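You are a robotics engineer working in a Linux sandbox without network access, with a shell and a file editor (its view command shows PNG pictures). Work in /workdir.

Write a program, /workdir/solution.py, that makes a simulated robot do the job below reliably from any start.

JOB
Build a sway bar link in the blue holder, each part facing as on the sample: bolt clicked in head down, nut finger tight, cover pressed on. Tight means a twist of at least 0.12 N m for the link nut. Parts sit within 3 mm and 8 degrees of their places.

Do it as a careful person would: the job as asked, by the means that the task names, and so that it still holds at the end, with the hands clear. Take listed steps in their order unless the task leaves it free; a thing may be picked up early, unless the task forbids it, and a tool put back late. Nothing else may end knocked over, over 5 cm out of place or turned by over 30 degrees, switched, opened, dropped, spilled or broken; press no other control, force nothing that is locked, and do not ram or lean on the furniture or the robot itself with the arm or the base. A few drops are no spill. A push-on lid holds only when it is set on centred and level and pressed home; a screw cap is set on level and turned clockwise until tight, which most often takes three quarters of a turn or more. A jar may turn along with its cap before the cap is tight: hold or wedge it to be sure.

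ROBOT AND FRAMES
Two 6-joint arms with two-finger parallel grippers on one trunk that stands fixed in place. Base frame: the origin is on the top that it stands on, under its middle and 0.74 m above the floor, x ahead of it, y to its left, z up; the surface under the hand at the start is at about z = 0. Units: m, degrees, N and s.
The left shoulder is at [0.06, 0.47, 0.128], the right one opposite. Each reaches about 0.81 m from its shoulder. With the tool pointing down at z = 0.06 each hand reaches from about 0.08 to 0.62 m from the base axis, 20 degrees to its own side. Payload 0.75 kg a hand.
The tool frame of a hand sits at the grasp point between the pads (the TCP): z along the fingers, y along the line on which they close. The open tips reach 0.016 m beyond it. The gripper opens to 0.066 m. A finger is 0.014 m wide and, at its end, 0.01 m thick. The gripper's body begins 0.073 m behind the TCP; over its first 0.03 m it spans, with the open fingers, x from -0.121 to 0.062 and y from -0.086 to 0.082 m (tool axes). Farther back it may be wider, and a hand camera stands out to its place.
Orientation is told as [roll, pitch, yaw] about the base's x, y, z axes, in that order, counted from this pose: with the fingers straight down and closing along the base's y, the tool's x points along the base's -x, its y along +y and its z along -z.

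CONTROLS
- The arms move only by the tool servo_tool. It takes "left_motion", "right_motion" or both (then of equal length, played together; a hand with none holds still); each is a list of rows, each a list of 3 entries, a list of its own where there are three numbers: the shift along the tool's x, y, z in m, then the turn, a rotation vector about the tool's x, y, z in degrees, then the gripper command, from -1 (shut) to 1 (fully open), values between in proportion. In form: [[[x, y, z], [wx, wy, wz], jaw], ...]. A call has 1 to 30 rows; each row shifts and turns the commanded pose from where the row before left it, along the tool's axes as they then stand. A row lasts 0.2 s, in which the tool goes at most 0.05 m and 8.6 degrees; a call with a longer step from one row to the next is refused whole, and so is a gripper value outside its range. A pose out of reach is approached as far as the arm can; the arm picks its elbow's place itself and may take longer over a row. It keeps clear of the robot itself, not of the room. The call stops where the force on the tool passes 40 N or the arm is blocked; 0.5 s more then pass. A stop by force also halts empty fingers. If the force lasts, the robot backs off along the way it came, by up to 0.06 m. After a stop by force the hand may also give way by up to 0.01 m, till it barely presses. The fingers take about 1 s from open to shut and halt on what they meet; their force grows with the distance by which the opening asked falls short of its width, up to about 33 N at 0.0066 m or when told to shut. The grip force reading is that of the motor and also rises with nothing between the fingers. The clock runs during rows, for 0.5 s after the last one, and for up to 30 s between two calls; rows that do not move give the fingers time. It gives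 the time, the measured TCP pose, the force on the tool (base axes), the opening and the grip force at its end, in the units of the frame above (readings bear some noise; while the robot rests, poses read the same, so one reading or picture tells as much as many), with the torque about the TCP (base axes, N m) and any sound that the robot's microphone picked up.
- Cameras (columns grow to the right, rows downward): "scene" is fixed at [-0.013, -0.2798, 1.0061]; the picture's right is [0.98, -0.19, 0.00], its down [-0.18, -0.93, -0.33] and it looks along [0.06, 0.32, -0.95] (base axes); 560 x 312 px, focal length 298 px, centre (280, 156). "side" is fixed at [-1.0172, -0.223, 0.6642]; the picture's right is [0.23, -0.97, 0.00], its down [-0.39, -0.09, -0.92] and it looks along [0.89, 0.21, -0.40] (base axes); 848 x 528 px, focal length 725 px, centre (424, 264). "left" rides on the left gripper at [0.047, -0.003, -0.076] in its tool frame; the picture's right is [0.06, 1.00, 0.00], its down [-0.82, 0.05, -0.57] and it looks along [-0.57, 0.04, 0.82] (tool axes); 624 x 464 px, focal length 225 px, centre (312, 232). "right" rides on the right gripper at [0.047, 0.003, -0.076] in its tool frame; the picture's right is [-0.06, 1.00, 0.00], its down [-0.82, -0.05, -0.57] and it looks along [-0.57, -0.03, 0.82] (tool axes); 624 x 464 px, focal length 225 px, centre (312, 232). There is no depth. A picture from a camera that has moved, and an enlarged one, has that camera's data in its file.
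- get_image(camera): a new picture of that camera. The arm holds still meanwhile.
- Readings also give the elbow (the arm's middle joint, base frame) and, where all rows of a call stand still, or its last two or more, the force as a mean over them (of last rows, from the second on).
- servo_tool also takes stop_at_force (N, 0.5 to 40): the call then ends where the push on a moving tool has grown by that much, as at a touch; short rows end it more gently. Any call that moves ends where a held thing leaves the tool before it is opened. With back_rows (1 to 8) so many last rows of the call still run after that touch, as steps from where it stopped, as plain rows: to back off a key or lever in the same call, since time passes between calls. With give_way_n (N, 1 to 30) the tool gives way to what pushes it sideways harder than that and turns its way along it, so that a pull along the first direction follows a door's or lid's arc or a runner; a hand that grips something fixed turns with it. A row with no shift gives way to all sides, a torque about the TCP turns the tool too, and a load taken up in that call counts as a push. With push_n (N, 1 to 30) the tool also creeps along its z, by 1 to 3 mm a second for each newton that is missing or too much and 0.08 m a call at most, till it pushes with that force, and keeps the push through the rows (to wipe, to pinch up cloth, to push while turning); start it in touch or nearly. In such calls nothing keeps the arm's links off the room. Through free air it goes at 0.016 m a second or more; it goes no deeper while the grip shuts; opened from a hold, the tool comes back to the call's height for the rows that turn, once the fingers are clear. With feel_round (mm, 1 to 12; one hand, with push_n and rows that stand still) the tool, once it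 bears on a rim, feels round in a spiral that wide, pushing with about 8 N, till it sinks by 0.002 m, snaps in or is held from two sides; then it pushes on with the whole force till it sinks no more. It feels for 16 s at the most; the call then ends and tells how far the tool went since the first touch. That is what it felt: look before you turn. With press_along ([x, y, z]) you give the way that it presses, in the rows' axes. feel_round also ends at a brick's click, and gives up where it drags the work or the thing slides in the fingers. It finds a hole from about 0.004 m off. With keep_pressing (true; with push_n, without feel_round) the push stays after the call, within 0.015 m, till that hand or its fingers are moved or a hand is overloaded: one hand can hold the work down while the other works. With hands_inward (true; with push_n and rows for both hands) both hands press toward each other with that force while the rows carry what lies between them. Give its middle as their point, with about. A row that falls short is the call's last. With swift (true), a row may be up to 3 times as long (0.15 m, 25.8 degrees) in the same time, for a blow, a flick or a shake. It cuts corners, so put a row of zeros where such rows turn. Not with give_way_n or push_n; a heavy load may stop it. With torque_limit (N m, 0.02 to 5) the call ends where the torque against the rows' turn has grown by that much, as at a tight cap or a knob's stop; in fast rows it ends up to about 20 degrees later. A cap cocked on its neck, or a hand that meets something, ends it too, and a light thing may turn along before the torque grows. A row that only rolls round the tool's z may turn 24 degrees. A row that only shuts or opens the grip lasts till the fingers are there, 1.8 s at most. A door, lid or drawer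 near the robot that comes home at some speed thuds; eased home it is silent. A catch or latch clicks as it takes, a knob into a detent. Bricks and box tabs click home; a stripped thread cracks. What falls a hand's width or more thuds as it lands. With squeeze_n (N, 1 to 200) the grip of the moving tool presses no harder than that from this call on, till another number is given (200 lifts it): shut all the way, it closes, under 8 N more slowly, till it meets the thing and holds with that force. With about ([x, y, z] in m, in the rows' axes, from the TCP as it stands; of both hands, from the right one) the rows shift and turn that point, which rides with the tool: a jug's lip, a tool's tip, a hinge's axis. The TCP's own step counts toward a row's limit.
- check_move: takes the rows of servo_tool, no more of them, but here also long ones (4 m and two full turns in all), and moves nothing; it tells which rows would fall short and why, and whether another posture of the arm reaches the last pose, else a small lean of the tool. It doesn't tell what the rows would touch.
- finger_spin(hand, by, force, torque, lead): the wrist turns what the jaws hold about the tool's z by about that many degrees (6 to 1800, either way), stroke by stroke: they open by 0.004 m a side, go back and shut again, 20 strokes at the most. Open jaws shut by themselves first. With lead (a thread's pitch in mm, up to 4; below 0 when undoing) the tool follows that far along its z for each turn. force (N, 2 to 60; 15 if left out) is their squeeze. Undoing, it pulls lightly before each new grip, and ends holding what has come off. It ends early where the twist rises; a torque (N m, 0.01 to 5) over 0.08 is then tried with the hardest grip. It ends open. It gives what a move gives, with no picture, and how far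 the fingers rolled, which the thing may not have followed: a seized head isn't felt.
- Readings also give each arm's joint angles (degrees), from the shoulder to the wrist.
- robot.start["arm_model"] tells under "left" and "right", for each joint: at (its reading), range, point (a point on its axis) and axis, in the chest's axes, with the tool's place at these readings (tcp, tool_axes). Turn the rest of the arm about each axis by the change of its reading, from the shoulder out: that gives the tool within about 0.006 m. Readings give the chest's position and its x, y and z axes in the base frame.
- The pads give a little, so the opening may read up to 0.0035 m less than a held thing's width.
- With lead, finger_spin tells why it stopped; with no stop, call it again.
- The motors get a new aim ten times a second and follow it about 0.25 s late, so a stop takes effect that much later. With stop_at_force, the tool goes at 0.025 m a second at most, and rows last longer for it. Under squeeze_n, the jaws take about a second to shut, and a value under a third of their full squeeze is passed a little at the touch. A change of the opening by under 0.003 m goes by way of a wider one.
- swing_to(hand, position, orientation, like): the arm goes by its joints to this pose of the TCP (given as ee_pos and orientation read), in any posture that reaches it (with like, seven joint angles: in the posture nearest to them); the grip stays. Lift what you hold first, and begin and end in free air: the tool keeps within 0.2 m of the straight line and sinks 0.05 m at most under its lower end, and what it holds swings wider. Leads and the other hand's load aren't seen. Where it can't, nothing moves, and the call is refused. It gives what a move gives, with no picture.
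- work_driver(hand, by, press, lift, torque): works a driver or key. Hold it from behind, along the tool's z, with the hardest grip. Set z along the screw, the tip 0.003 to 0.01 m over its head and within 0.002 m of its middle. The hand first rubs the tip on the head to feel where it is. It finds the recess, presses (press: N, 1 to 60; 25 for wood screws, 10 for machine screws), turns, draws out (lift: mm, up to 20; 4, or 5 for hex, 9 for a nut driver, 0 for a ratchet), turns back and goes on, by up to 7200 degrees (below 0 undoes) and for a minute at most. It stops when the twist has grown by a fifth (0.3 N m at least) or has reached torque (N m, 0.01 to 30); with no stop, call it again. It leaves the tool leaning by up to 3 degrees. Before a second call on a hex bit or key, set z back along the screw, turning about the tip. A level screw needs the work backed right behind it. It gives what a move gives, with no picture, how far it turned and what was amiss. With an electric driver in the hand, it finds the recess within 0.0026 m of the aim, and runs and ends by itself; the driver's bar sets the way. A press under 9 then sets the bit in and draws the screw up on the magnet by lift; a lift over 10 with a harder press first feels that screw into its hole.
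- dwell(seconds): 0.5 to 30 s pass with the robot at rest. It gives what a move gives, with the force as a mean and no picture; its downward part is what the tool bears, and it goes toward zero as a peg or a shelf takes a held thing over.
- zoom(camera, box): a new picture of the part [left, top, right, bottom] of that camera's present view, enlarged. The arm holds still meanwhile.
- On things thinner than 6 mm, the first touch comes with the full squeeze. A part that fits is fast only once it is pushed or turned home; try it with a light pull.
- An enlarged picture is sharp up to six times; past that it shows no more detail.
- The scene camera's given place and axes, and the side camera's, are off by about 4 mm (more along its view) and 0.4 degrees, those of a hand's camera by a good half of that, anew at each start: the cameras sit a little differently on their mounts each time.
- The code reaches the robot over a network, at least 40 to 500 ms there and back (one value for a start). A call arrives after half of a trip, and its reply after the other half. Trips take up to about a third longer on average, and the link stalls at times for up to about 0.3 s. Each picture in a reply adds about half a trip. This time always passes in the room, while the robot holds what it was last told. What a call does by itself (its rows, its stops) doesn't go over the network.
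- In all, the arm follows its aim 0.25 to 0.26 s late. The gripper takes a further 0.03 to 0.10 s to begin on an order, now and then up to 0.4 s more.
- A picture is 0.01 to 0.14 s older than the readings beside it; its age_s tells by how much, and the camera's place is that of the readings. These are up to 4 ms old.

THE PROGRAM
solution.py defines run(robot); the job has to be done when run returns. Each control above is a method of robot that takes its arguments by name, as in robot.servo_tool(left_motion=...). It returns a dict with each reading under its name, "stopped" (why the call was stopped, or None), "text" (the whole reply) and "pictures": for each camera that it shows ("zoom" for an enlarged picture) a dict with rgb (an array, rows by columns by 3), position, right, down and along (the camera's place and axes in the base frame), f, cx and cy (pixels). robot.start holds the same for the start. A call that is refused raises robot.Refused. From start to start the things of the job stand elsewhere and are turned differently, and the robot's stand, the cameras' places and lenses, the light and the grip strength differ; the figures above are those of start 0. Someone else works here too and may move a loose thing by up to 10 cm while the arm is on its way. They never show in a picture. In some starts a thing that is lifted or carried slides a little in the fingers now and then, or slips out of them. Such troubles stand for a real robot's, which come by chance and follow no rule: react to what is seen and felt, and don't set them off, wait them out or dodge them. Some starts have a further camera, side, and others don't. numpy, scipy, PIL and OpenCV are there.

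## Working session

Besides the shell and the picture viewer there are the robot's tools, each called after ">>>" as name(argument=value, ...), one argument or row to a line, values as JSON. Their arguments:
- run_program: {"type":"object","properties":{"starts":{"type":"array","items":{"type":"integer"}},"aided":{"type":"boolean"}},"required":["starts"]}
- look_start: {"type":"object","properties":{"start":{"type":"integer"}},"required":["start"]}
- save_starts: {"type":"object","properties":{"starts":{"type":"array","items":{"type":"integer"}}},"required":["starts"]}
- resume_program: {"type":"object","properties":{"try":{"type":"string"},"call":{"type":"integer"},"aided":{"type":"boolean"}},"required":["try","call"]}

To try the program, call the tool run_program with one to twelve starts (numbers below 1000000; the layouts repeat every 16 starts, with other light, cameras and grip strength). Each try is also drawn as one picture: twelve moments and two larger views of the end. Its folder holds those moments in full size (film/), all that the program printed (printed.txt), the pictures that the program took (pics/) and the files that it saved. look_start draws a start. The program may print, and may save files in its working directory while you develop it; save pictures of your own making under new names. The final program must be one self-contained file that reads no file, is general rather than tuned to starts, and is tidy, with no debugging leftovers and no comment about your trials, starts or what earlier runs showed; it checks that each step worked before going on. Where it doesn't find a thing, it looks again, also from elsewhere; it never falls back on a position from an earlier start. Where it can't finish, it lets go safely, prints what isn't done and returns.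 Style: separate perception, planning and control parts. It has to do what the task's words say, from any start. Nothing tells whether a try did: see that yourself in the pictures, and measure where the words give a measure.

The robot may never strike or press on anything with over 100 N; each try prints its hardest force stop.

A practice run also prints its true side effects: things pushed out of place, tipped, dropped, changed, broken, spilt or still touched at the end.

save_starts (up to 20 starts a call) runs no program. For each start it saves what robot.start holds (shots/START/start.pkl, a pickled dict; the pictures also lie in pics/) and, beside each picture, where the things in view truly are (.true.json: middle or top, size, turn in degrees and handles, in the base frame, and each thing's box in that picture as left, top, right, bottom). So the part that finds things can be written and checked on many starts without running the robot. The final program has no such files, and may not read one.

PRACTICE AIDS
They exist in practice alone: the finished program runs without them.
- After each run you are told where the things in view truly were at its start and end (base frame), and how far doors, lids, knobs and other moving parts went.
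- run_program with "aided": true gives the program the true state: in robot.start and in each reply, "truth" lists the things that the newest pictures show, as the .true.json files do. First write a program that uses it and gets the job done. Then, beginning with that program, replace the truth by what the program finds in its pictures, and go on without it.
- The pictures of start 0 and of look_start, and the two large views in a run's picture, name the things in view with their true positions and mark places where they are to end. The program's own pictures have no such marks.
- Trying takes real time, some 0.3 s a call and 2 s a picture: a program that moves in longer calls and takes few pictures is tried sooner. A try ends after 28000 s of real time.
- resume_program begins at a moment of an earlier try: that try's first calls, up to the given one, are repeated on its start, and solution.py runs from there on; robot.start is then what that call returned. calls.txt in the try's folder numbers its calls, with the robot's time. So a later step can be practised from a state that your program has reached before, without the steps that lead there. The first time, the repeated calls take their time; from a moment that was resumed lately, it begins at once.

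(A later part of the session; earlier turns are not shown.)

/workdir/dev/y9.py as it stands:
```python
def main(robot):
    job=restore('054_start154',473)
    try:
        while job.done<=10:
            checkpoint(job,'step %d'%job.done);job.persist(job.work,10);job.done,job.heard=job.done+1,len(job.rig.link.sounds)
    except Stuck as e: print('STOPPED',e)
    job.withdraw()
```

```bash
cd /workdir; ls; ls dev src; wc -l src/*.py; cat dev/mk.sh dev/res.sh dev/rep.sh dev/nt.sh
```

```text
dev
pics
runs
shots
solution.py
src
start0
tmp
dev:
an1.py
ba.pkl
ba.py
both.sh
c1.py
c2.py
c3.py
c4.py
c5.py
c6.py
c7.py
c8.py
c9.py
cal.pkl
cal2.pkl
cm.py
cm2.py
e1.py
e2.py
e3.py
e4.py
ed.py
final.py
finger.pkl
g1.py
g10.py
g11.py
g12.py
g13.py
g14.py
g15.py
g16.py
g17.py
g18.py
g19.py
g2.py
g20.py
g21.py
g22.py
g23.py
g24.py
g25.py
g26.py
g27.py
g3.py
g30.py
g31.py
g32.py
g33.py
g34.py
g35.py
g4.py
g40.py
g41.py
g42.py
g43.py
g5.py
g6.py
g7.py
g8.py
g9.py
kin.py
lags.py
mk.sh
mont.py
nt.sh
q.py
q2.py
rep.sh
res.sh
sag.py
t1.py
t10.py
t11.py
t12.py
t13.py
t14.py
t2.py
t3.py
t4.py
t5.py
t6.py
t7.py
t8.py
t9.py
vl.py
x1.py
x10.py
x11.py
x12.py
x2.py
x3.py
x4.py
x5.py
x6.py
x7.py
x8.py
x9.py
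xlib.py
y1.py
y2.py
y3.py
y4.py
y5.py
y6.py
y7.py
y8.py
y9.py
z1.py
z2.py
z3.py
z4.py

src:
a1_geom.py
a2_arm.py
b_shapes.py
c_fit.py
d_models.py
e_calib.py
f_eyes.py
g_detect.py
h_space.py
i_scene.py
j_plan.py
k_hand.py
l_rig.py
m_skills.py
n_build.py
o_job.py
   110 src/a1_geom.py
    60 src/a2_arm.py
   145 src/b_shapes.py
   228 src/c_fit.py
    85 src/d_models.py
   147 src/e_calib.py
    83 src/f_eyes.py
   271 src/g_detect.py
   206 src/h_space.py
   232 src/i_scene.py
   401 src/j_plan.py
   245 src/k_hand.py
   155 src/l_rig.py
   185 src/m_skills.py
   207 src/n_build.py
   131 src/o_job.py
  2891 total
#!/bin/bash
cd /workdir/dev; (echo "import os;os.environ['OPENBLAS_NUM_THREADS']='1'"; cat ../src/*.py xlib.py $@) > ../solution.py; python3 -m pyflakes ../solution.py 2>/dev/null | grep -v 'imported but' ; python3 -c "import ast;ast.parse(open('../solution.py').read())"
#!/bin/bash
# res.sh RUN CALL LASTSTEP [extra files]: build a program that goes on from a Job checkpoint
cd /workdir/dev; cat > y9.py <<EOT
def main(robot):
    job=restore('$1',$2)
    try:
        while job.done<=$3:
            checkpoint(job,'step %d'%job.done);job.persist(job.work,10);job.done,job.heard=job.done+1,len(job.rig.link.sounds)
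    except Stuck as e: print('STOPPED',e)
    job.withdraw()
EOT
./mk.sh ${@:4} y9.py
#!/bin/bash
for d in /workdir/runs/$1_start*; do echo "== $(basename $d): $(tail -1 $d/printed.txt | cut -c1-150) $(grep CHECKPOINT $d/notes.txt | tail -1 | cut -d' ' -f3-)"; grep 'TROUBLE\|Traceback\|Error' $d/notes.txt | cut -c1-150 | sed 's/TROUBLE //' | head -${2:-6}; done
#!/bin/bash
awk -F'[][]' -v a=$2 -v b=$3 '$2>=a && $2<=b' /workdir/runs/$1/notes.txt | grep -v "${4:-   twist}" | cut -c1-${5:-170}
```

```bash
cd /workdir; cat src/o_job.py; cat src/l_rig.py
```

```text
# ======================================================================
# Control: the job
# ======================================================================

class Job:
    """Works through the steps, checks each, and gets over what goes wrong on the way."""

    def __init__(self, robot):
        self.rig = Rig(robot)
        self.scene, self.builder = self.rig.scene, Builder(self.rig)
        self.done, self.heard = 0, 0

    @property
    def step(self):
        return STEPS[min(self.done, len(STEPS) - 1)]

    def seen_on_link(self, step):
        """The pose in which a step's part is seen on the link, from one of a few sides, if it is."""
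        seat = step.seat(self.scene.fixture("holder"))
        shape, pose = (BOLT_END, bolt_end(seat.p)) if step.kind is BOLT else (step.kind.shape, seat)
        for turn in np.array([0, 60, -60]) * DEG:
            hand = self.rig.look_at(pose.p, 25 * DEG, 0.1, turn)
            for rise in np.array([0, 5, 10] if step.kind in (NUT, COVER) else [0]) * MM:
                fit = self.builder.sight(hand, shape, pose.moved(rise * UP), 6 * MM)
                if fit.score > 0.4:
                    return seat.moved(fit.pose.p - pose.p)
        return None

    def is_seated(self, step):
        pose = self.seen_on_link(step)
        return pose is not None and abs(pose.p[2] - step.seat(self.scene.fixture("holder")).p[2]) < 4 * MM

    def trace(self, step):
        """Find out whether a step's part, which no hand holds, is on the link or on the table."""
        stack = self.scene.stack
        if len(stack) > self.done:
            pose = self.seen_on_link(step)
            stack[-1].unseen = pose is None
            if pose is not None:
                stack[-1].pose = pose
                return
        self.rig.survey()
        if not self.scene.lacks(step.kind):
            del stack[self.done:]
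            self.builder.tight &= step.kind is not NUT

    def work(self, failures):
        """Do the present step, or what is left of it, and check it."""
        step = self.step
        if failures:
            self.recover(failures)
        if len(self.scene.stack) == self.done:
            self.builder.mount(step)
        elif step.kind is NUT and not self.builder.tight:
            self.builder.run_down()
        elif step.kind is not NUT and not self.is_seated(step):
            self.builder.push_home(step)
        if not self.is_seated(step):
            raise Stuck(f"the {step.kind.name} is not seen in its place")
        self.scene.stack[-1].unseen = False
        catch, since = (step, self.heard) if step.kind is COVER else (STEPS[0], 0)
        if not self.rig.link.latched(since):
            self.builder.push_home(catch)
            if not self.rig.link.latched(since):
                raise Stuck(f"the {catch.kind.name} does not click in")

    def free_hands(self):
        for hand in self.rig.hands.values():
            if hand.adrift or not hand.parked:
                self.builder.back_off(hand, self.step)

    def recover(self, failures):
        """Look again for what was lost; a part that keeps failing is set down, to be grasped anew."""
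        hand = self.rig.loaded_hand()
        if hand is None:
            self.trace(self.step)
        elif failures % 3 == 0 and self.step.kind is not BOLT:
            self.builder.handling.set_down(hand, self.step)

    def persist(self, action, tries):
        """Try an action, which is told how often it has failed, until it works."""
        for failures in range(tries):
            try:
                if failures:
                    self.free_hands()
                return action(failures)
            except Stuck as trouble:
                note('TROUBLE', trouble)
                if failures == tries - 1:
                    raise
                print(f"Trying again: {trouble}.")

    def prepare(self, failures):
        if failures and self.rig.loaded_hand() is None:
            self.rig.survey()
        for part in self.scene.waiting(SPACER):
            self.builder.handling.examine(part)
        self.builder.handling.make_room()

    def build(self):
        self.rig.draw_back()
        self.persist(lambda failures: self.rig.get_bearings(), 3)
        checkpoint(self, 'bearings')  #D
        self.persist(self.prepare, 8)
        while self.done < len(STEPS):
            checkpoint(self, 'step %d' % self.done)  #D
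            self.persist(self.work, 10)
            self.done, self.heard = self.done + 1, len(self.rig.link.sounds)

    def withdraw(self):
        """Set down whatever is still held, and take the hands away from the work."""
        with suppress(Stuck):
            self.free_hands()
        for hand in self.rig.hands.values():
            with suppress(Stuck):
                if hand.load:
                    self.builder.handling.set_down(hand, self.step)
            with suppress(Stuck):
                self.rig.park(hand)


def main(robot):
    job = Job(robot)
    try:
        job.build()
        print("The link is built: bolt clicked in, nut tight, cover pressed on.")
    except Stuck as trouble:
        print(f"Stopped, because {trouble}. Not done:", ", ".join(step.kind.name for step in STEPS[job.done:]))
    job.withdraw()


# ======================================================================
# Control: moving about and looking
# ======================================================================

WORK_AREA = np.array([(x, y, z) for x in (-0.15, 0.40) for y in (-0.42, 0.42) for z in (0, 0.05)]
                     + [(x, y, 0.2) for x in (-0.12, 0.38) for y in (-0.2, 0.2)])
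SEARCH_PLACES = [(-0.02, 0.17), (0.2, 0.3), (0.22, 0.08), (0.22, -0.1), (0.2, -0.3), (-0.02, -0.2)]
FAR_LOOKS = [(0, 0, 0.28), (80, 0, 0.23), (-80, 0, 0.23), (0, -20, 0.24), (0, 30, 0.22)]
NEAR_LOOKS = [(-50, 0, 0.2), (60, 0, 0.12)]


class Rig:
    """The robot with what it knows: it moves its hands clear of things, and looks."""

    def __init__(self, robot):
        self.link = Link(robot)
        self.calibration = Calibration(robot.start)
        self.hands = {side: Hand(self.link, side, self.calibration) for side in SIDES}
        self.eyes = Eyes(self.link, self.calibration, self.hands)
        self.scene = Scene(self.calibration)
        self.planner = Planner(self.scene, self.hands)

    def loaded_hand(self):
        return next((hand for hand in self.hands.values() if hand.load), None)

    def travel(self, hand, goal, berth=20 * MM, but=()):
        self.park(self.hands[other_side(hand.side)])
        hand.follow(self.planner.route(hand, goal, berth, but))

    def come_down(self, hand, goal):
        """Go to a pose close over something by way of a higher one, as a long move may end too low."""
        self.travel(hand, hand.raised(goal, 14 * MM), 15 * MM)
        hand.slide(hand.raised(goal, 2 * MM))
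        hand.settle(goal, within=2 * MM, tries=4)

    def park(self, hand):
        if not hand.parked:
            hand.follow(self.planner.route(hand, PARKED[hand.side]))
            hand.anchor()

    def draw_back(self):
        """Take both hands up and out of the scene camera's view, before anything is known of the table."""
        for side, hand in self.hands.items():
            tucked = joints_for(side, Pose(grip_axes(hand.q[0]), flat(SHOULDER[side]) + 0.33 * heading(hand.q[0]) + 0.3 * UP))
            hand.follow([hand.true_joints, tucked, joints_for(side, PARKED[side])])
            hand.anchor()

    def hiders(self, hand, point, but=()):
        """Tests for what the hand's load and the parts about a point hide."""
        load = [hidden_by(hand.load.kind.shape, hand.pose * hand.load.pose)] if hand.load else []
        return load + self.scene.hiders(point, but)

    def look_at(self, point, pitch, distance, turn=0.0, part=None):
        """Bring a hand's camera to see a point, and the part there, from close by; returns that hand."""
        rated = []
        for side, hand in self.hands.items():
            effort = norm(flat(point - SHOULDER[side])) + 0.3 * self.planner.idle(side) + bool(hand.load)
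            poses = self.planner.lookouts(side, point, turn, pitch, distance, 15 * MM)
            for rank, pose in enumerate(poses if part else islice(poses, 1)):
                blindness = self.planner.blindness(side, pose, part) if part else 0
                rated.append((effort + 0.02 * rank + blindness, hand, pose))
        if not rated:
            raise Stuck("neither hand's camera can be brought to the place")
        _, hand, pose = min(rated, key=lambda entry: entry[0])
        if not hand.load:
            hand.set_opening(FULL_WIDTH)
        self.travel(hand, pose, 15 * MM)
        return hand

    def sight_fingertips(self, hand):
        """Learn how the camera sits on the hand."""
        shape = fingertips(FULL_WIDTH)
        view = self.eyes.at(hand.side, corners(shape, hand.pose), 12 * MM)
        view.blind[:] = False
        tool = self.calibration.tool(hand.side, view.q)
        prior = spread(8 * MM, 0.05 * DEG, 0.5 * DEG, view.pose.axis)
        fit = shaken(view, shape, locate(view, shape, tool, prior, 8 * MM), prior, depth_shakes(view, tool, 0.015))
        note('tips', hand.side, round(fit.score, 2))
        return fit.score > 0.4 and self.calibration.learn(view, fit)

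    def sight_fixture(self, hand, name):
        """Learn from a fixture where the hand truly is."""
        shape, pose = FIXTURES[name], self.scene.fixture(name)
        doubt = self.calibration.doubt(self.eyes.lens(hand.side), name)
        view = self.eyes.at(hand.side, corners(shape, pose), 2.5 * doubt + 4 * MM)
        view.blind |= silhouette(view, POLE, Pose())
        hiders = self.hiders(hand, pose.p, [part for part in self.scene.parts if part.peg]) if doubt < 3 * MM else ()
        fit = fit_fixture(view, shape, self.scene.stocked(name), pose, doubt, hiders)
        taken = fit.score > 0.35 and self.calibration.learn(view, fit, name)
        note('fixture', hand.side, name, 'doubt %.1f score %.2f' % (doubt / MM, fit.score), taken, self.calibration.last[0], self.calibration.last[1] * np.repeat([1000, 1 / DEG], 3))
        return taken

    def sight_from(self, hand, names, turn, pitch, distance):
        """Sight the nearest of some fixtures that the hand can get a look at in this way."""
        shoulder = SHOULDER[hand.side]
        for name in sorted(self.scene.fixtures & names, key=lambda name: norm(self.scene.fixture(name).p - shoulder)):
            for pose in self.planner.lookouts(hand.side, self.scene.fixture(name).p, turn * DEG, pitch * DEG, distance, 20 * MM):
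                self.travel(hand, pose)
                return self.sight_fixture(hand, name)
        return False

    def calibrate(self, hand):
        for looks in (FAR_LOOKS, FAR_LOOKS[:1] + FAR_LOOKS[:0:-1]):
            self.sight_fingertips(hand)
            boards = self.scene.fixtures - {"holder"} or {"holder"}
            taken = sum(self.sight_from(hand, boards, *look) for look in looks)
            self.sight_fingertips(hand)
            if taken >= 3:
                for look in NEAR_LOOKS:
                    self.sight_from(hand, {"holder"}, *look)
                return
            self.calibration.unlearn([s for s in self.calibration.sightings if s.source == hand.side])
        raise Stuck(f"the {hand.side} hand cannot tell where it is")

    def overview(self):
        for hand in self.hands.values():
            self.park(hand)
        return self.eyes.mosaic("scene", WORK_AREA, 0.75 * MM)

    def get_bearings(self):
        """Find the fixtures, learn from them where the hands truly are, and find the parts."""
        view = self.overview()
        self.scene.note_layout(view)
        if not self.scene.fixtures:
            raise Stuck("neither the holder nor a parts board is seen")
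        for hand in self.hands.values():
            self.calibrate(hand)
        self.scene.note_layout(self.calibration.adopt(view))
        self.scene.note_parts(view)
        self.search(layout=True)
        if "holder" not in self.scene.fixtures:
            raise Stuck("the holder is not found")

    def search(self, layout=False):
        """Look with the hands' cameras for the parts that are still missing, or for the rest of the layout too."""
        for x, y in SEARCH_PLACES:
            kinds = [kind for kind in KINDS if self.scene.lacks(kind)]
            if kinds or layout and self.scene.unknown():
                note('search', self.scene.unknown(), x, y)
                hand = self.look_at(np.array([x, y, 0]), -10 * DEG, 0.25 if layout else 0.2)
                around = [(x + dx, y + dy, 0) for dx in (-0.17, 0.17) for dy in (-0.17, 0.17)]
                view = self.eyes.mosaic(hand.side, np.array(around), 0.7 * MM)
                if layout:
                    self.scene.note_layout(view)
                self.scene.note_parts(view, kinds)

    def survey(self):
        """Bring what is known of the table up to date."""
        view = self.overview()
        self.scene.follow_boards(view)
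        self.scene.note_layout(view)
        self.scene.note_parts(view)
        self.search()
```

```bash
cd /workdir; cat src/h_space.py; cat src/k_hand.py
```

```text
# ======================================================================
# Planning: free space, and routes through it
# ======================================================================

class Block:
    """A box, or with two half sizes (radius, half length) a cylinder, that is kept clear of by a berth."""

    def __init__(self, pose, half, berth=0.0, name=""):
        self.pose, self.half, self.berth, self.name = pose, np.array(half, float), berth, name
        self.reach = norm(self.half) + berth

    def distance(self, points):
        q = np.abs((points - self.pose.p) @ self.pose.R)
        if len(self.half) == 2:
            q = np.stack([np.hypot(q[..., 0], q[..., 1]), q[..., 2]], -1)
        q = q - self.half
        return np.linalg.norm(np.maximum(q, 0), axis=-1) + np.minimum(q.max(-1), 0) - self.berth


class Cloud:
    """Balls (x, y, z, radius) that are kept clear of like a block."""

    def __init__(self, balls, berth, name):
        self.balls, self.berth, self.name = balls, berth, name
        self.pose = Pose(None, balls[:, :3].mean(0))
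        self.reach = (np.linalg.norm(balls[:, :3] - self.pose.p, axis=1) + balls[:, 3]).max() + berth

    def distance(self, points):
        return (cdist(points, self.balls[:, :3]) - self.balls[:, 3]).min(1) - self.berth


def column(at, radius, low, high, berth=0.0, name=""):
    return Block(Pose(None, (at[0], at[1], (low + high) / 2)), (radius, (high - low) / 2), berth, name)


ROBOT_BLOCKS = [Block(Pose(rot_y(-20 * DEG), (-0.103, 0, 0.377)), (0.017, 0.3), 4 * MM, "pole"),
                column((0, 0), 0.05, 0, 0.05, 2 * MM, "pole foot"), column((0, 0), 0.042, 0, 0.085, 2 * MM, "pole mount"),
                column((0, 0), 0.03, 0, 0.112, 2 * MM, "pole socket")]
for shoulder in SHOULDER.values():
    ROBOT_BLOCKS += [column(shoulder, 0.062, 0, 0.16, 4 * MM, "turret"),
                     column(shoulder, 0.105, 0, 0.02, 0, "arm foot"),
                     Block(Pose(None, (shoulder[0] - 0.13, shoulder[1], 0.035)), (0.07, 0.05, 0.035), 4 * MM, "arm box")]
OUTSKIRTS = [Block(Pose(None, (x, y, 0.13)), (0.1, 0.25, 0.14), name="outskirts")
             for x, y in ((0.56, -0.2), (0.56, 0.2), (0.51, -0.67), (-0.36, -0.2), (-0.36, 0.2))]
TABLE = Block(Pose(None, (0, 0, -0.5)), (2, 2, 0.5), name="table")


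def finger_balls():
    """Balls (x, y, z, radius) that fill a shut gripper's finger on the +y side."""
    balls = []
    for h in (1, 3, 6, 10, 15, 21, 28, 36, 46, 58, 72):
        inner, outer = 0.07 * h, min(2.2 + 0.42 * h, 31)
        r = (outer - inner) / 2
        low, high = max(-3.2 - 0.4 * h, -29) + r, min(8 + 0.3 * h, 29) - r
        balls += [(x, inner + r, 16.7 - h, r) for x in np.linspace(low, high, 3)]
    return np.array(balls) * MM


FINGER_BALLS = finger_balls()
BODY_BALLS = np.array([(x, y, -86, 17) for x in (-8, 8) for y in range(-70, 71, 20)]
                      + [(x, y, z, r) for x, z, r in ((-96, -102, 25), (-78, -115, 24), (-45, -122, 19)) for y in (-8, 8)]
                      + [(51, 0, -82, 13), (34, 0, -90, 12)] + [(0, 0, z, 30) for z in (-125, -160, -200)]) * MM
WRIST_BALLS = np.array([(0, y, z, 31) for y in (-15, 15) for z in (0, 22, 44)] + [(0, -24, 40, 27)]) * MM
FOREARM_BALLS = np.array([(0, 0, z, 38) for z in range(-250, -100, 35)] + [(0, 0, -300, 55)]
                         + [(0, y, z, 32) for y in (-9, 9) for z in (-90, -60, -30)]
                         + [(0, -28, -88, 37), (0, -28, -66, 37), (0, -20, -40, 32)]) * MM


def gripper_balls(width):
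    finger = FINGER_BALLS + [0, width / 2, 0, 0]
    return np.vstack([finger, finger * [1, -1, 1, 1], BODY_BALLS])


def part_balls(kind, pose):
    """Balls that fill a part."""
    if kind is BOLT:
        balls = [(0, 0, z, 5) for z in range(-72, 80, 8)] + [(*heading(k)[:2] * 6, -78.8, 3.2) for k in np.arange(6) * 60 * DEG]
    else:
        radius, half = kind.radius / MM, kind.half / MM
        r = min(0.6 * radius, half)
        balls = [(*heading(a)[:2] * (radius - r), z, r) for a in np.arange(8) * 45 * DEG
                 for z in np.unique(np.linspace(r - half, half - r, int(half / r) + 1))]
    return placed(np.array(balls) * MM, pose)


def placed(balls, pose):
    return np.c_[pose(balls[:, :3]), balls[:, 3]]


def arm_balls(side, q):
    """Balls that fill an arm from the middle of the upper arm to the wrist."""
    elbow, axes = elbow_at(side, q), rot_z(q[0]) @ rot_y(q[1] + q[2]) @ rot_z(q[3])
    forearm = Pose(axes, elbow + FOREARM * axes[:, 2])
    upper_arm = [(*(elbow + share * (SHOULDER[side] - elbow)), 0.04) for share in (0.15, 0.3, 0.45)]
    return np.vstack([upper_arm, placed(FOREARM_BALLS, forearm), placed(WRIST_BALLS, Pose(axes @ rot_y(q[4]), forearm.p))])


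class Space:
    """The room that one arm has, with the balls that its hand and what it holds fill."""

    def __init__(self, side, blocks, balls):
        self.side, self.blocks, self.balls = side, blocks, balls

    def without_floors(self):
        return Space(self.side, [block for block in self.blocks if block.name not in FLOORS], self.balls)

    def gaps(self, tools, joints=None):
        """For each tool pose the least distance to a block."""
        balls = np.array([placed(self.balls, tool) for tool in tools])
        if joints is not None:
            balls = np.concatenate([balls, [arm_balls(self.side, q) for q in joints]], 1)
        centres, radii = balls[..., :3], balls[..., 3]
        least = np.full(len(tools), 0.05)
        for block in self.blocks:
            near = np.linalg.norm(centres - block.pose.p, axis=-1) < block.reach + radii + 0.05
            if near.any():
                np.minimum.at(least, near.nonzero()[0], block.distance(centres[near]) - radii[near])
        return least

    def leeways(self, tools):
        """For each tool pose about how far the hand is from where the robot refuses poses to guard the arm's foot."""
        balls = np.array([placed(self.balls, tool) for tool in tools])
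        distances = np.linalg.norm(balls[..., :3] - flat(SHOULDER[self.side]) - 0.06 * UP, axis=-1)
        return (distances - balls[..., 3]).min(1) - 0.11

    def gap(self, tools):
        """The least distance along some tool poses; below zero where the arm cannot take one of them."""
        joints = [self.reach(tool) for tool in tools]
        return -1.0 if any(q is None for q in joints) else float(self.gaps(tools, joints).min())

    def reach(self, tool):
        q = joints_for(self.side, tool)
        usable = q is not None and (q > SAFE_LOW).all() and (q < SAFE_HIGH).all() and wrist_radius(q) > 0.05
        return q if usable else None

    def margins(self, joints):
        tools = [tool_at(self.side, q) for q in joints]
        return np.c_[self.gaps(tools, joints), self.leeways(tools)]

    def route(self, start, goal, berth=20 * MM):
        """Joint waypoints from start to goal that keep the berth, but for as near as the two ends lie."""
        ends = np.array([start, goal])
        end_margins = self.margins(ends)

        def wanted(joints):
            away = np.array([stride(joints, end) for end in ends])
            return np.minimum((berth, 25 * MM), (end_margins[:, None] - 1.5 * MM + 0.1 * away[..., None]).min(0))

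        def free(a, b):
            joints = np.linspace(a, b, int(stride(a, b) / (8 * MM)) + 2)
            return all((self.margins(part) >= wanted(part)).all() for part in (joints[::5], joints))

        if free(start, goal):
            return [start, goal]
        path = self.grow_trees(start, goal, free)
        return path and shortened(path, free)

    def grow_trees(self, start, goal, free):
        chance = np.random.default_rng(0)
        trees = [[[start]], [[goal]]]
        for turn in range(500):
            mine, other = trees[turn % 2], trees[1 - turn % 2]
            aim = self.sample(chance, start, goal, min(1.0, 0.3 + turn / 80))
            if aim is None:
                continue
            branch = min(mine, key=lambda path: stride(path[-1], aim))
            share = min(1.0, chance.choice([0.04, 0.1, 0.3]) / max(stride(branch[-1], aim), 1e-9))
            aim = branch[-1] + share * (aim - branch[-1])
            if free(branch[-1], aim):
                mine.append(branch + [aim])
                for far in sorted(other, key=lambda path: stride(path[-1], aim))[:2]:
                    if free(aim, far[-1]):
                        path = mine[-1] + far[::-1]
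                        return path[::-1] if turn % 2 else path
        return None

    def sample(self, chance, start, goal, width):
        """A posture with the tool over the work area, somewhere about the way from start to goal."""
        tool = tool_at(self.side, start + chance.uniform(-0.1, 1.1) * (goal - start))
        point = np.clip(tool.p + width * chance.normal(size=3) * [0.12, 0.12, 0.05] + 0.05 * UP,
                        (-0.15, -0.45, 0.06), (0.36, 0.45, 0.33))
        upright = turn_onto(tool.axis, unit(tool.axis - chance.uniform(0, 2) * UP)) @ tool.R
        return self.reach(Pose(rot_z(width * chance.normal() * 60 * DEG) @ upright, point))


SAFE_LOW = np.maximum(JOINT_LOW + 7 * DEG, np.array([-180, -180, 24, -100, 15, -180]) * DEG)
SAFE_HIGH = JOINT_HIGH - np.array([7, 5, 5, 75, 5, 7]) * DEG
LEVERS = np.array([0.45, 0.45, 0.35, 0.2, 0.2, 0.12])


def stride(a, b):
    """About how far (m) the hand's parts move between two postures."""
    return np.linalg.norm((a - b) * LEVERS, axis=-1)


def shortened(path, free):
    for _ in range(2):
        dense = [path[0]] + [a + share * (b - a) for a, b in zip(path, path[1:]) for share in (0.33, 0.67, 1)]
        path, k = [dense[0]], 0
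        while k < len(dense) - 1:
            k = next((j for j in range(len(dense) - 1, k + 1, -1) if free(dense[k], dense[j])), k + 1)
            path.append(dense[k])
        path.reverse()
    return path


# ======================================================================
# Control: one arm
# ======================================================================

SHOULDER_ONLY = np.eye(6)[1]


class Link:
    """Passes calls on to the robot, and keeps what its microphone picks up."""

    def __init__(self, robot):
        self.robot, self.start, self.sounds = robot, robot.start, []

    def __call__(self, control, **arguments):
        try:
            reply = getattr(self.robot, control)(**arguments)
        except self.robot.Refused as refusal:
            raise Stuck(f"{control} was refused: {refusal}") from None
        for line in reply["text"].splitlines():
            if line.startswith("heard:"):
                self.sounds += re.findall(r"[a-z]+", line[6:])
                note('HEARD', line)
        return reply

    def latched(self, since=0):
        """Whether the last catch that was heard, from a count of sounds on, snapped in rather than popped out."""
        return [sound for sound in self.sounds[since:] if sound in ("snap", "pop")][-1:] == ["snap"]


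class Hand:
    """Moves one arm by true poses, allowing for the lag that weight and friction leave in its joints."""

    def __init__(self, link, side, calibration):
        self.link, self.side, self.calibration = link, side, calibration
        self.jaw, self.load, self.drift, self.adrift = 1.0, None, np.zeros(6), False
        self.read(link.start)
        self.aim = self.q + self.lag(self.q, 0)

    def read(self, reply):
        self.q = self.calibration.joints(reply, self.side)
        self.width = float(reply[self.side + "_width"])
        self.posture = [float(angle) for angle in reply[self.side + "_joint angles"]]
        self.force = np.array(reply[self.side + "_force"], float)  #D
        self.torque = np.array(reply[self.side + "_wrist_torque"], float)  #D
        return reply

    @property
    def pose(self):
        return self.calibration.tool(self.side, self.q)

    @property
    def true_joints(self):
        return self.q + self.calibration.slip(self.side)

    @property
    def parked(self):
        return norm(self.pose.p - PARKED[self.side].p) < 0.05

    @property
    def holds(self):
        return self.load is not None and self.width > self.load.kind.width - 5 * MM

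    @property
    def opening(self):
        return (self.jaw + 1) / 2 * FULL_WIDTH

    def read_joints(self, pose):
        q = joints_for(self.side, pose)
        if q is None:
            raise Stuck(f"a pose lies beyond the {self.side} arm's reach")
        return q - self.calibration.slip(self.side)

    @staticmethod
    def play(q):
        """Half the range of commands over which friction holds each joint."""
        return np.array([0.15, 0.3 + 2.05 * wrist_radius(q), 0.45, 0.15, 0.2, 0.15]) * DEG

    def lag(self, q, way):
        """Command less reading at which each joint slips forward (way 1), slips back (-1) or holds best (0)."""
        sag = np.array([0, 3.4 * wrist_radius(q) - 0.2, 0.38, 0, 0, 0]) * DEG
        return self.drift + way * self.play(q) - sag

    def holding(self):
        """The ways that keep each joint safely at rest for the least change of its command."""
        play = self.play(self.q)
        safe = np.maximum(1 - 0.7 * DEG / play, 0)
        return np.clip((self.aim - self.q - self.lag(self.q, 0)) / play, -safe, safe)

    def learn_drift(self, before, way):
        """After a move in free air, correct the lag by where the joints came to rest."""
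        play, strain = self.play(self.q), self.aim - self.q - self.lag(self.q, 0)
        slipped = ((self.q - before) * way > 0.06 * DEG) & (np.abs(way) == 1)
        surplus = strain - np.where(slipped, way * play, np.clip(strain, -play, play))
        self.drift = np.clip(self.drift + 0.4 * surplus, -1.5 * DEG, 1.5 * DEG)

    def rows(self, joints):
        """The servo's rows that lead from each posture to the next."""
        poses = [tool_at(self.side, q) for q in joints]
        moves = [a.inv * b for a, b in zip(poses, poses[1:])]
        return [[move.p.tolist(), (rotvec(move.R) / DEG).tolist(), self.jaw] for move in moves]

    def may_reach(self, poses):
        """Whether the robot lets the tool go through some poses, which it does not close to its own body."""
        goals = [self.read_joints(pose) for pose in poses]
        for goal in goals:
            rows = self.rows([*np.linspace(self.aim, goals[0], 8), goal])
            if re.search(rf"\b{len(rows)} \(", self.link("check_move", **{self.side + "_motion": rows})["text"]):
                note('barred', tool_at(self.side, goal).p * 1000, goal / DEG)
                return False
        return True

    def drive(self, aims, step=0.04, rest=0, **options):
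        """Take the commanded joints through the aims, then stand still for so many rows, and longer near the arm's
        full stretch, where the servo is slow to arrive."""
        joints = [self.aim]
        for aim in aims:
            last = joints[-1]
            shift, turn = 5 * np.linalg.norm([row[:2] for row in self.rows(np.linspace(last, aim, 6))], axis=2).max(0)
            count = max(stride(last, aim) / step, shift / step, turn / 7, np.abs(aim - last).max() / (7 * DEG))
            joints += list(np.linspace(last, aim, int(count) + 2)[1:])
        joints += [joints[-1]] * (rest + int(np.clip((54 * DEG - joints[-1][2]) / (3 * DEG), 0, 8)))
        while len(joints) > 1:
            rows = self.rows(joints[:31])
            reply = self.read(self.link("servo_tool", **{self.side + "_motion": rows}, **options))
            if reply["stopped"] or "out of reach" in reply["text"]:
                note('STOPPED', brief(reply))
                self.aim, self.adrift = self.q + self.lag(self.q, 0), True
                raise Halted(f"the {self.side} arm was stopped: {reply['stopped'] or 'out of reach'}")
            joints = joints[len(rows):]
            self.aim = joints[0]

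    def anchor(self):
        """In free air, set the commanded pose to a known one."""
        self.drift, self.adrift = np.zeros(6), False
        self.aim = self.q + self.lag(self.q, 0)
        pose = tool_at(self.side, self.aim).moved(-self.calibration.footing[self.side])
        angles = Rotation.from_matrix(pose.R @ DOWN).as_euler("xyz", degrees=True)
        self.read(self.link("swing_to", hand=self.side, position=pose.p.tolist(), orientation=angles.tolist(),
                            like=self.posture))

    def through(self, joints, step, free=True):
        """Go through postures as they are read, each joint led by the lag that its way of turning calls for."""
        aims, way = [], None
        for a, b in zip(joints, joints[1:]):
            last, way = way, np.clip((b - a) * LEVERS / (0.1 * stride(a, b) + 1e-9), -1, 1)
            if last is None or np.abs(way - last).max() > 0.7:
                aims.append(a + self.lag(a, way))
            aims.append(b + self.lag(b, way))
        self.drive(aims, step)
        if free:
            self.learn_drift(joints[-2], way)

    def follow(self, path):
        """Go along true joint waypoints."""
        self.through([q - self.calibration.slip(self.side) for q in path], 0.04)

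    def slide(self, goal, step=0.01, free=True):
        """Go straight to a pose."""
        start = self.pose
        shares = np.linspace(0, 1, int(norm(goal.p - start.p) / 0.015) + 2)
        self.through([self.read_joints(start.toward(goal, share)) for share in shares], step, free)

    def open(self, width, rest=3, **options):
        self.set_opening(width)
        self.drive([], rest=rest, **options)

    def set_opening(self, width):
        """Have the fingers go to a width during the next move."""
        self.jaw = float(np.clip(2 * width / FULL_WIDTH - 1, -1, 1))

    def nudge(self, turn, rest=0):
        """Slowly turn some joints and hold the others; returns the way that each was led."""
        way = np.where(turn != 0, np.sign(turn), self.holding())
        self.drive([self.q + turn + self.lag(self.q, way)], 0.004, rest)
        return way

    def relax(self):
        """Command what keeps every joint where it is."""
        self.nudge(np.zeros(6))

    def raised(self, goal, height, point=(0, 0, 0)):
        """The pose from which the shoulder alone lowers a point of the tool by a height into the goal."""
        q = self.read_joints(goal) + self.calibration.slip(self.side)
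        return tool_at(self.side, q + SHOULDER_ONLY * height / joint_slope(self.side, q, point)[2, 1])

    def sink(self, depth, point=(0, 0, 0)):
        """Lower a point of the tool by the shoulder alone; what stops it is pressed by about 1 N for each mm left."""
        self.nudge(-SHOULDER_ONLY * depth / joint_slope(self.side, self.true_joints, point)[2, 1], rest=1)

    def settle(self, goal, point=(0, 0, 0), within=0.5 * MM, slack=2 * MM, tries=14):
        """Nudge single joints until a point of the tool is at its place in the goal, or within slack of it on the
        shoulder's arc, or until the joints lag so far that something must be in the way. Returns how many nudges
        that took."""
        target, drift = self.read_joints(goal), self.drift
        for attempt in range(tries):
            miss, ease = goal(point) - self.pose(point), 1 + attempt / tries
            if norm(miss) > 20 * MM:
                raise Stuck(f"the {self.side} hand does not get where it should")
            slope = joint_slope(self.side, self.true_joints, point)
            turn = np.zeros(6)
            turn[[1, 3, 4]] = np.linalg.solve(slope[:, [1, 3, 4]], miss)
            lean = angle_between(tool_at(self.side, self.true_joints + turn).axis, goal.axis)
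            aside = norm(slope[:2, 3:5] @ turn[3:5])
            spin = (goal.minus(self.pose)[3:]) @ goal.axis
            if aside < within * ease and abs(miss[2]) < slack * ease and lean < 1.5 * DEG * ease and abs(spin) < 2 * DEG:
                note('settled', attempt, miss * 1000, round(aside * 1000, 2), goal.minus(self.pose)[3:] / DEG, 'drift', (self.drift - drift) / DEG, self.drift / DEG)
                return attempt
            if np.abs(self.drift - drift).max() > 0.8 * DEG:
                note('BLOCKED', attempt, miss * 1000, 'drift', (self.drift - drift) / DEG, self.drift / DEG)
                self.drift = (self.drift + drift) / 2
                self.relax()
                break
            if lean > 1.3 * DEG * ease:
                turn = target - self.q
            turn[5] = spin * (abs(spin) > 1.2 * DEG)
            worth = np.abs(turn) * np.r_[np.linalg.norm(slope, axis=0)[:5], 1]
            turn *= worth > np.array([within, 0.7 * slack, within, 0.5 * within, 0.5 * within, 0])
            before = self.q
            self.learn_drift(before, self.nudge(turn))
            note('   nudge', miss * 1000, turn / DEG, (self.q - before) / DEG, self.drift / DEG)
        note('UNSETTLED', (goal(point) - self.pose(point)) * 1000, goal.minus(self.pose)[3:] / DEG, 'drift', (self.drift - drift) / DEG, self.drift / DEG)
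        return tries

    def rise(self, height):
        """Go straight up, from wherever the arm may be in touch."""
        self.slide(self.pose.moved(height * UP), free=False)
        if self.adrift:
            self.anchor()

    def roll(self, angle):
        """Turn the wrist alone to an angle."""
        self.drive([np.r_[self.aim[:5], angle]])

    def twist(self, angle, torque):
        """Turn the wrist by an angle against a thread; returns whether the torque (N m) ended that."""
        try:
            self.drive([self.aim + angle * np.eye(6)[5]], torque_limit=torque)
        except Halted as halt:
            note('twist', halt, self.q[5] / DEG, self.torque, self.width)
            if "torque" not in str(halt):
                raise
            return True
        return False
```

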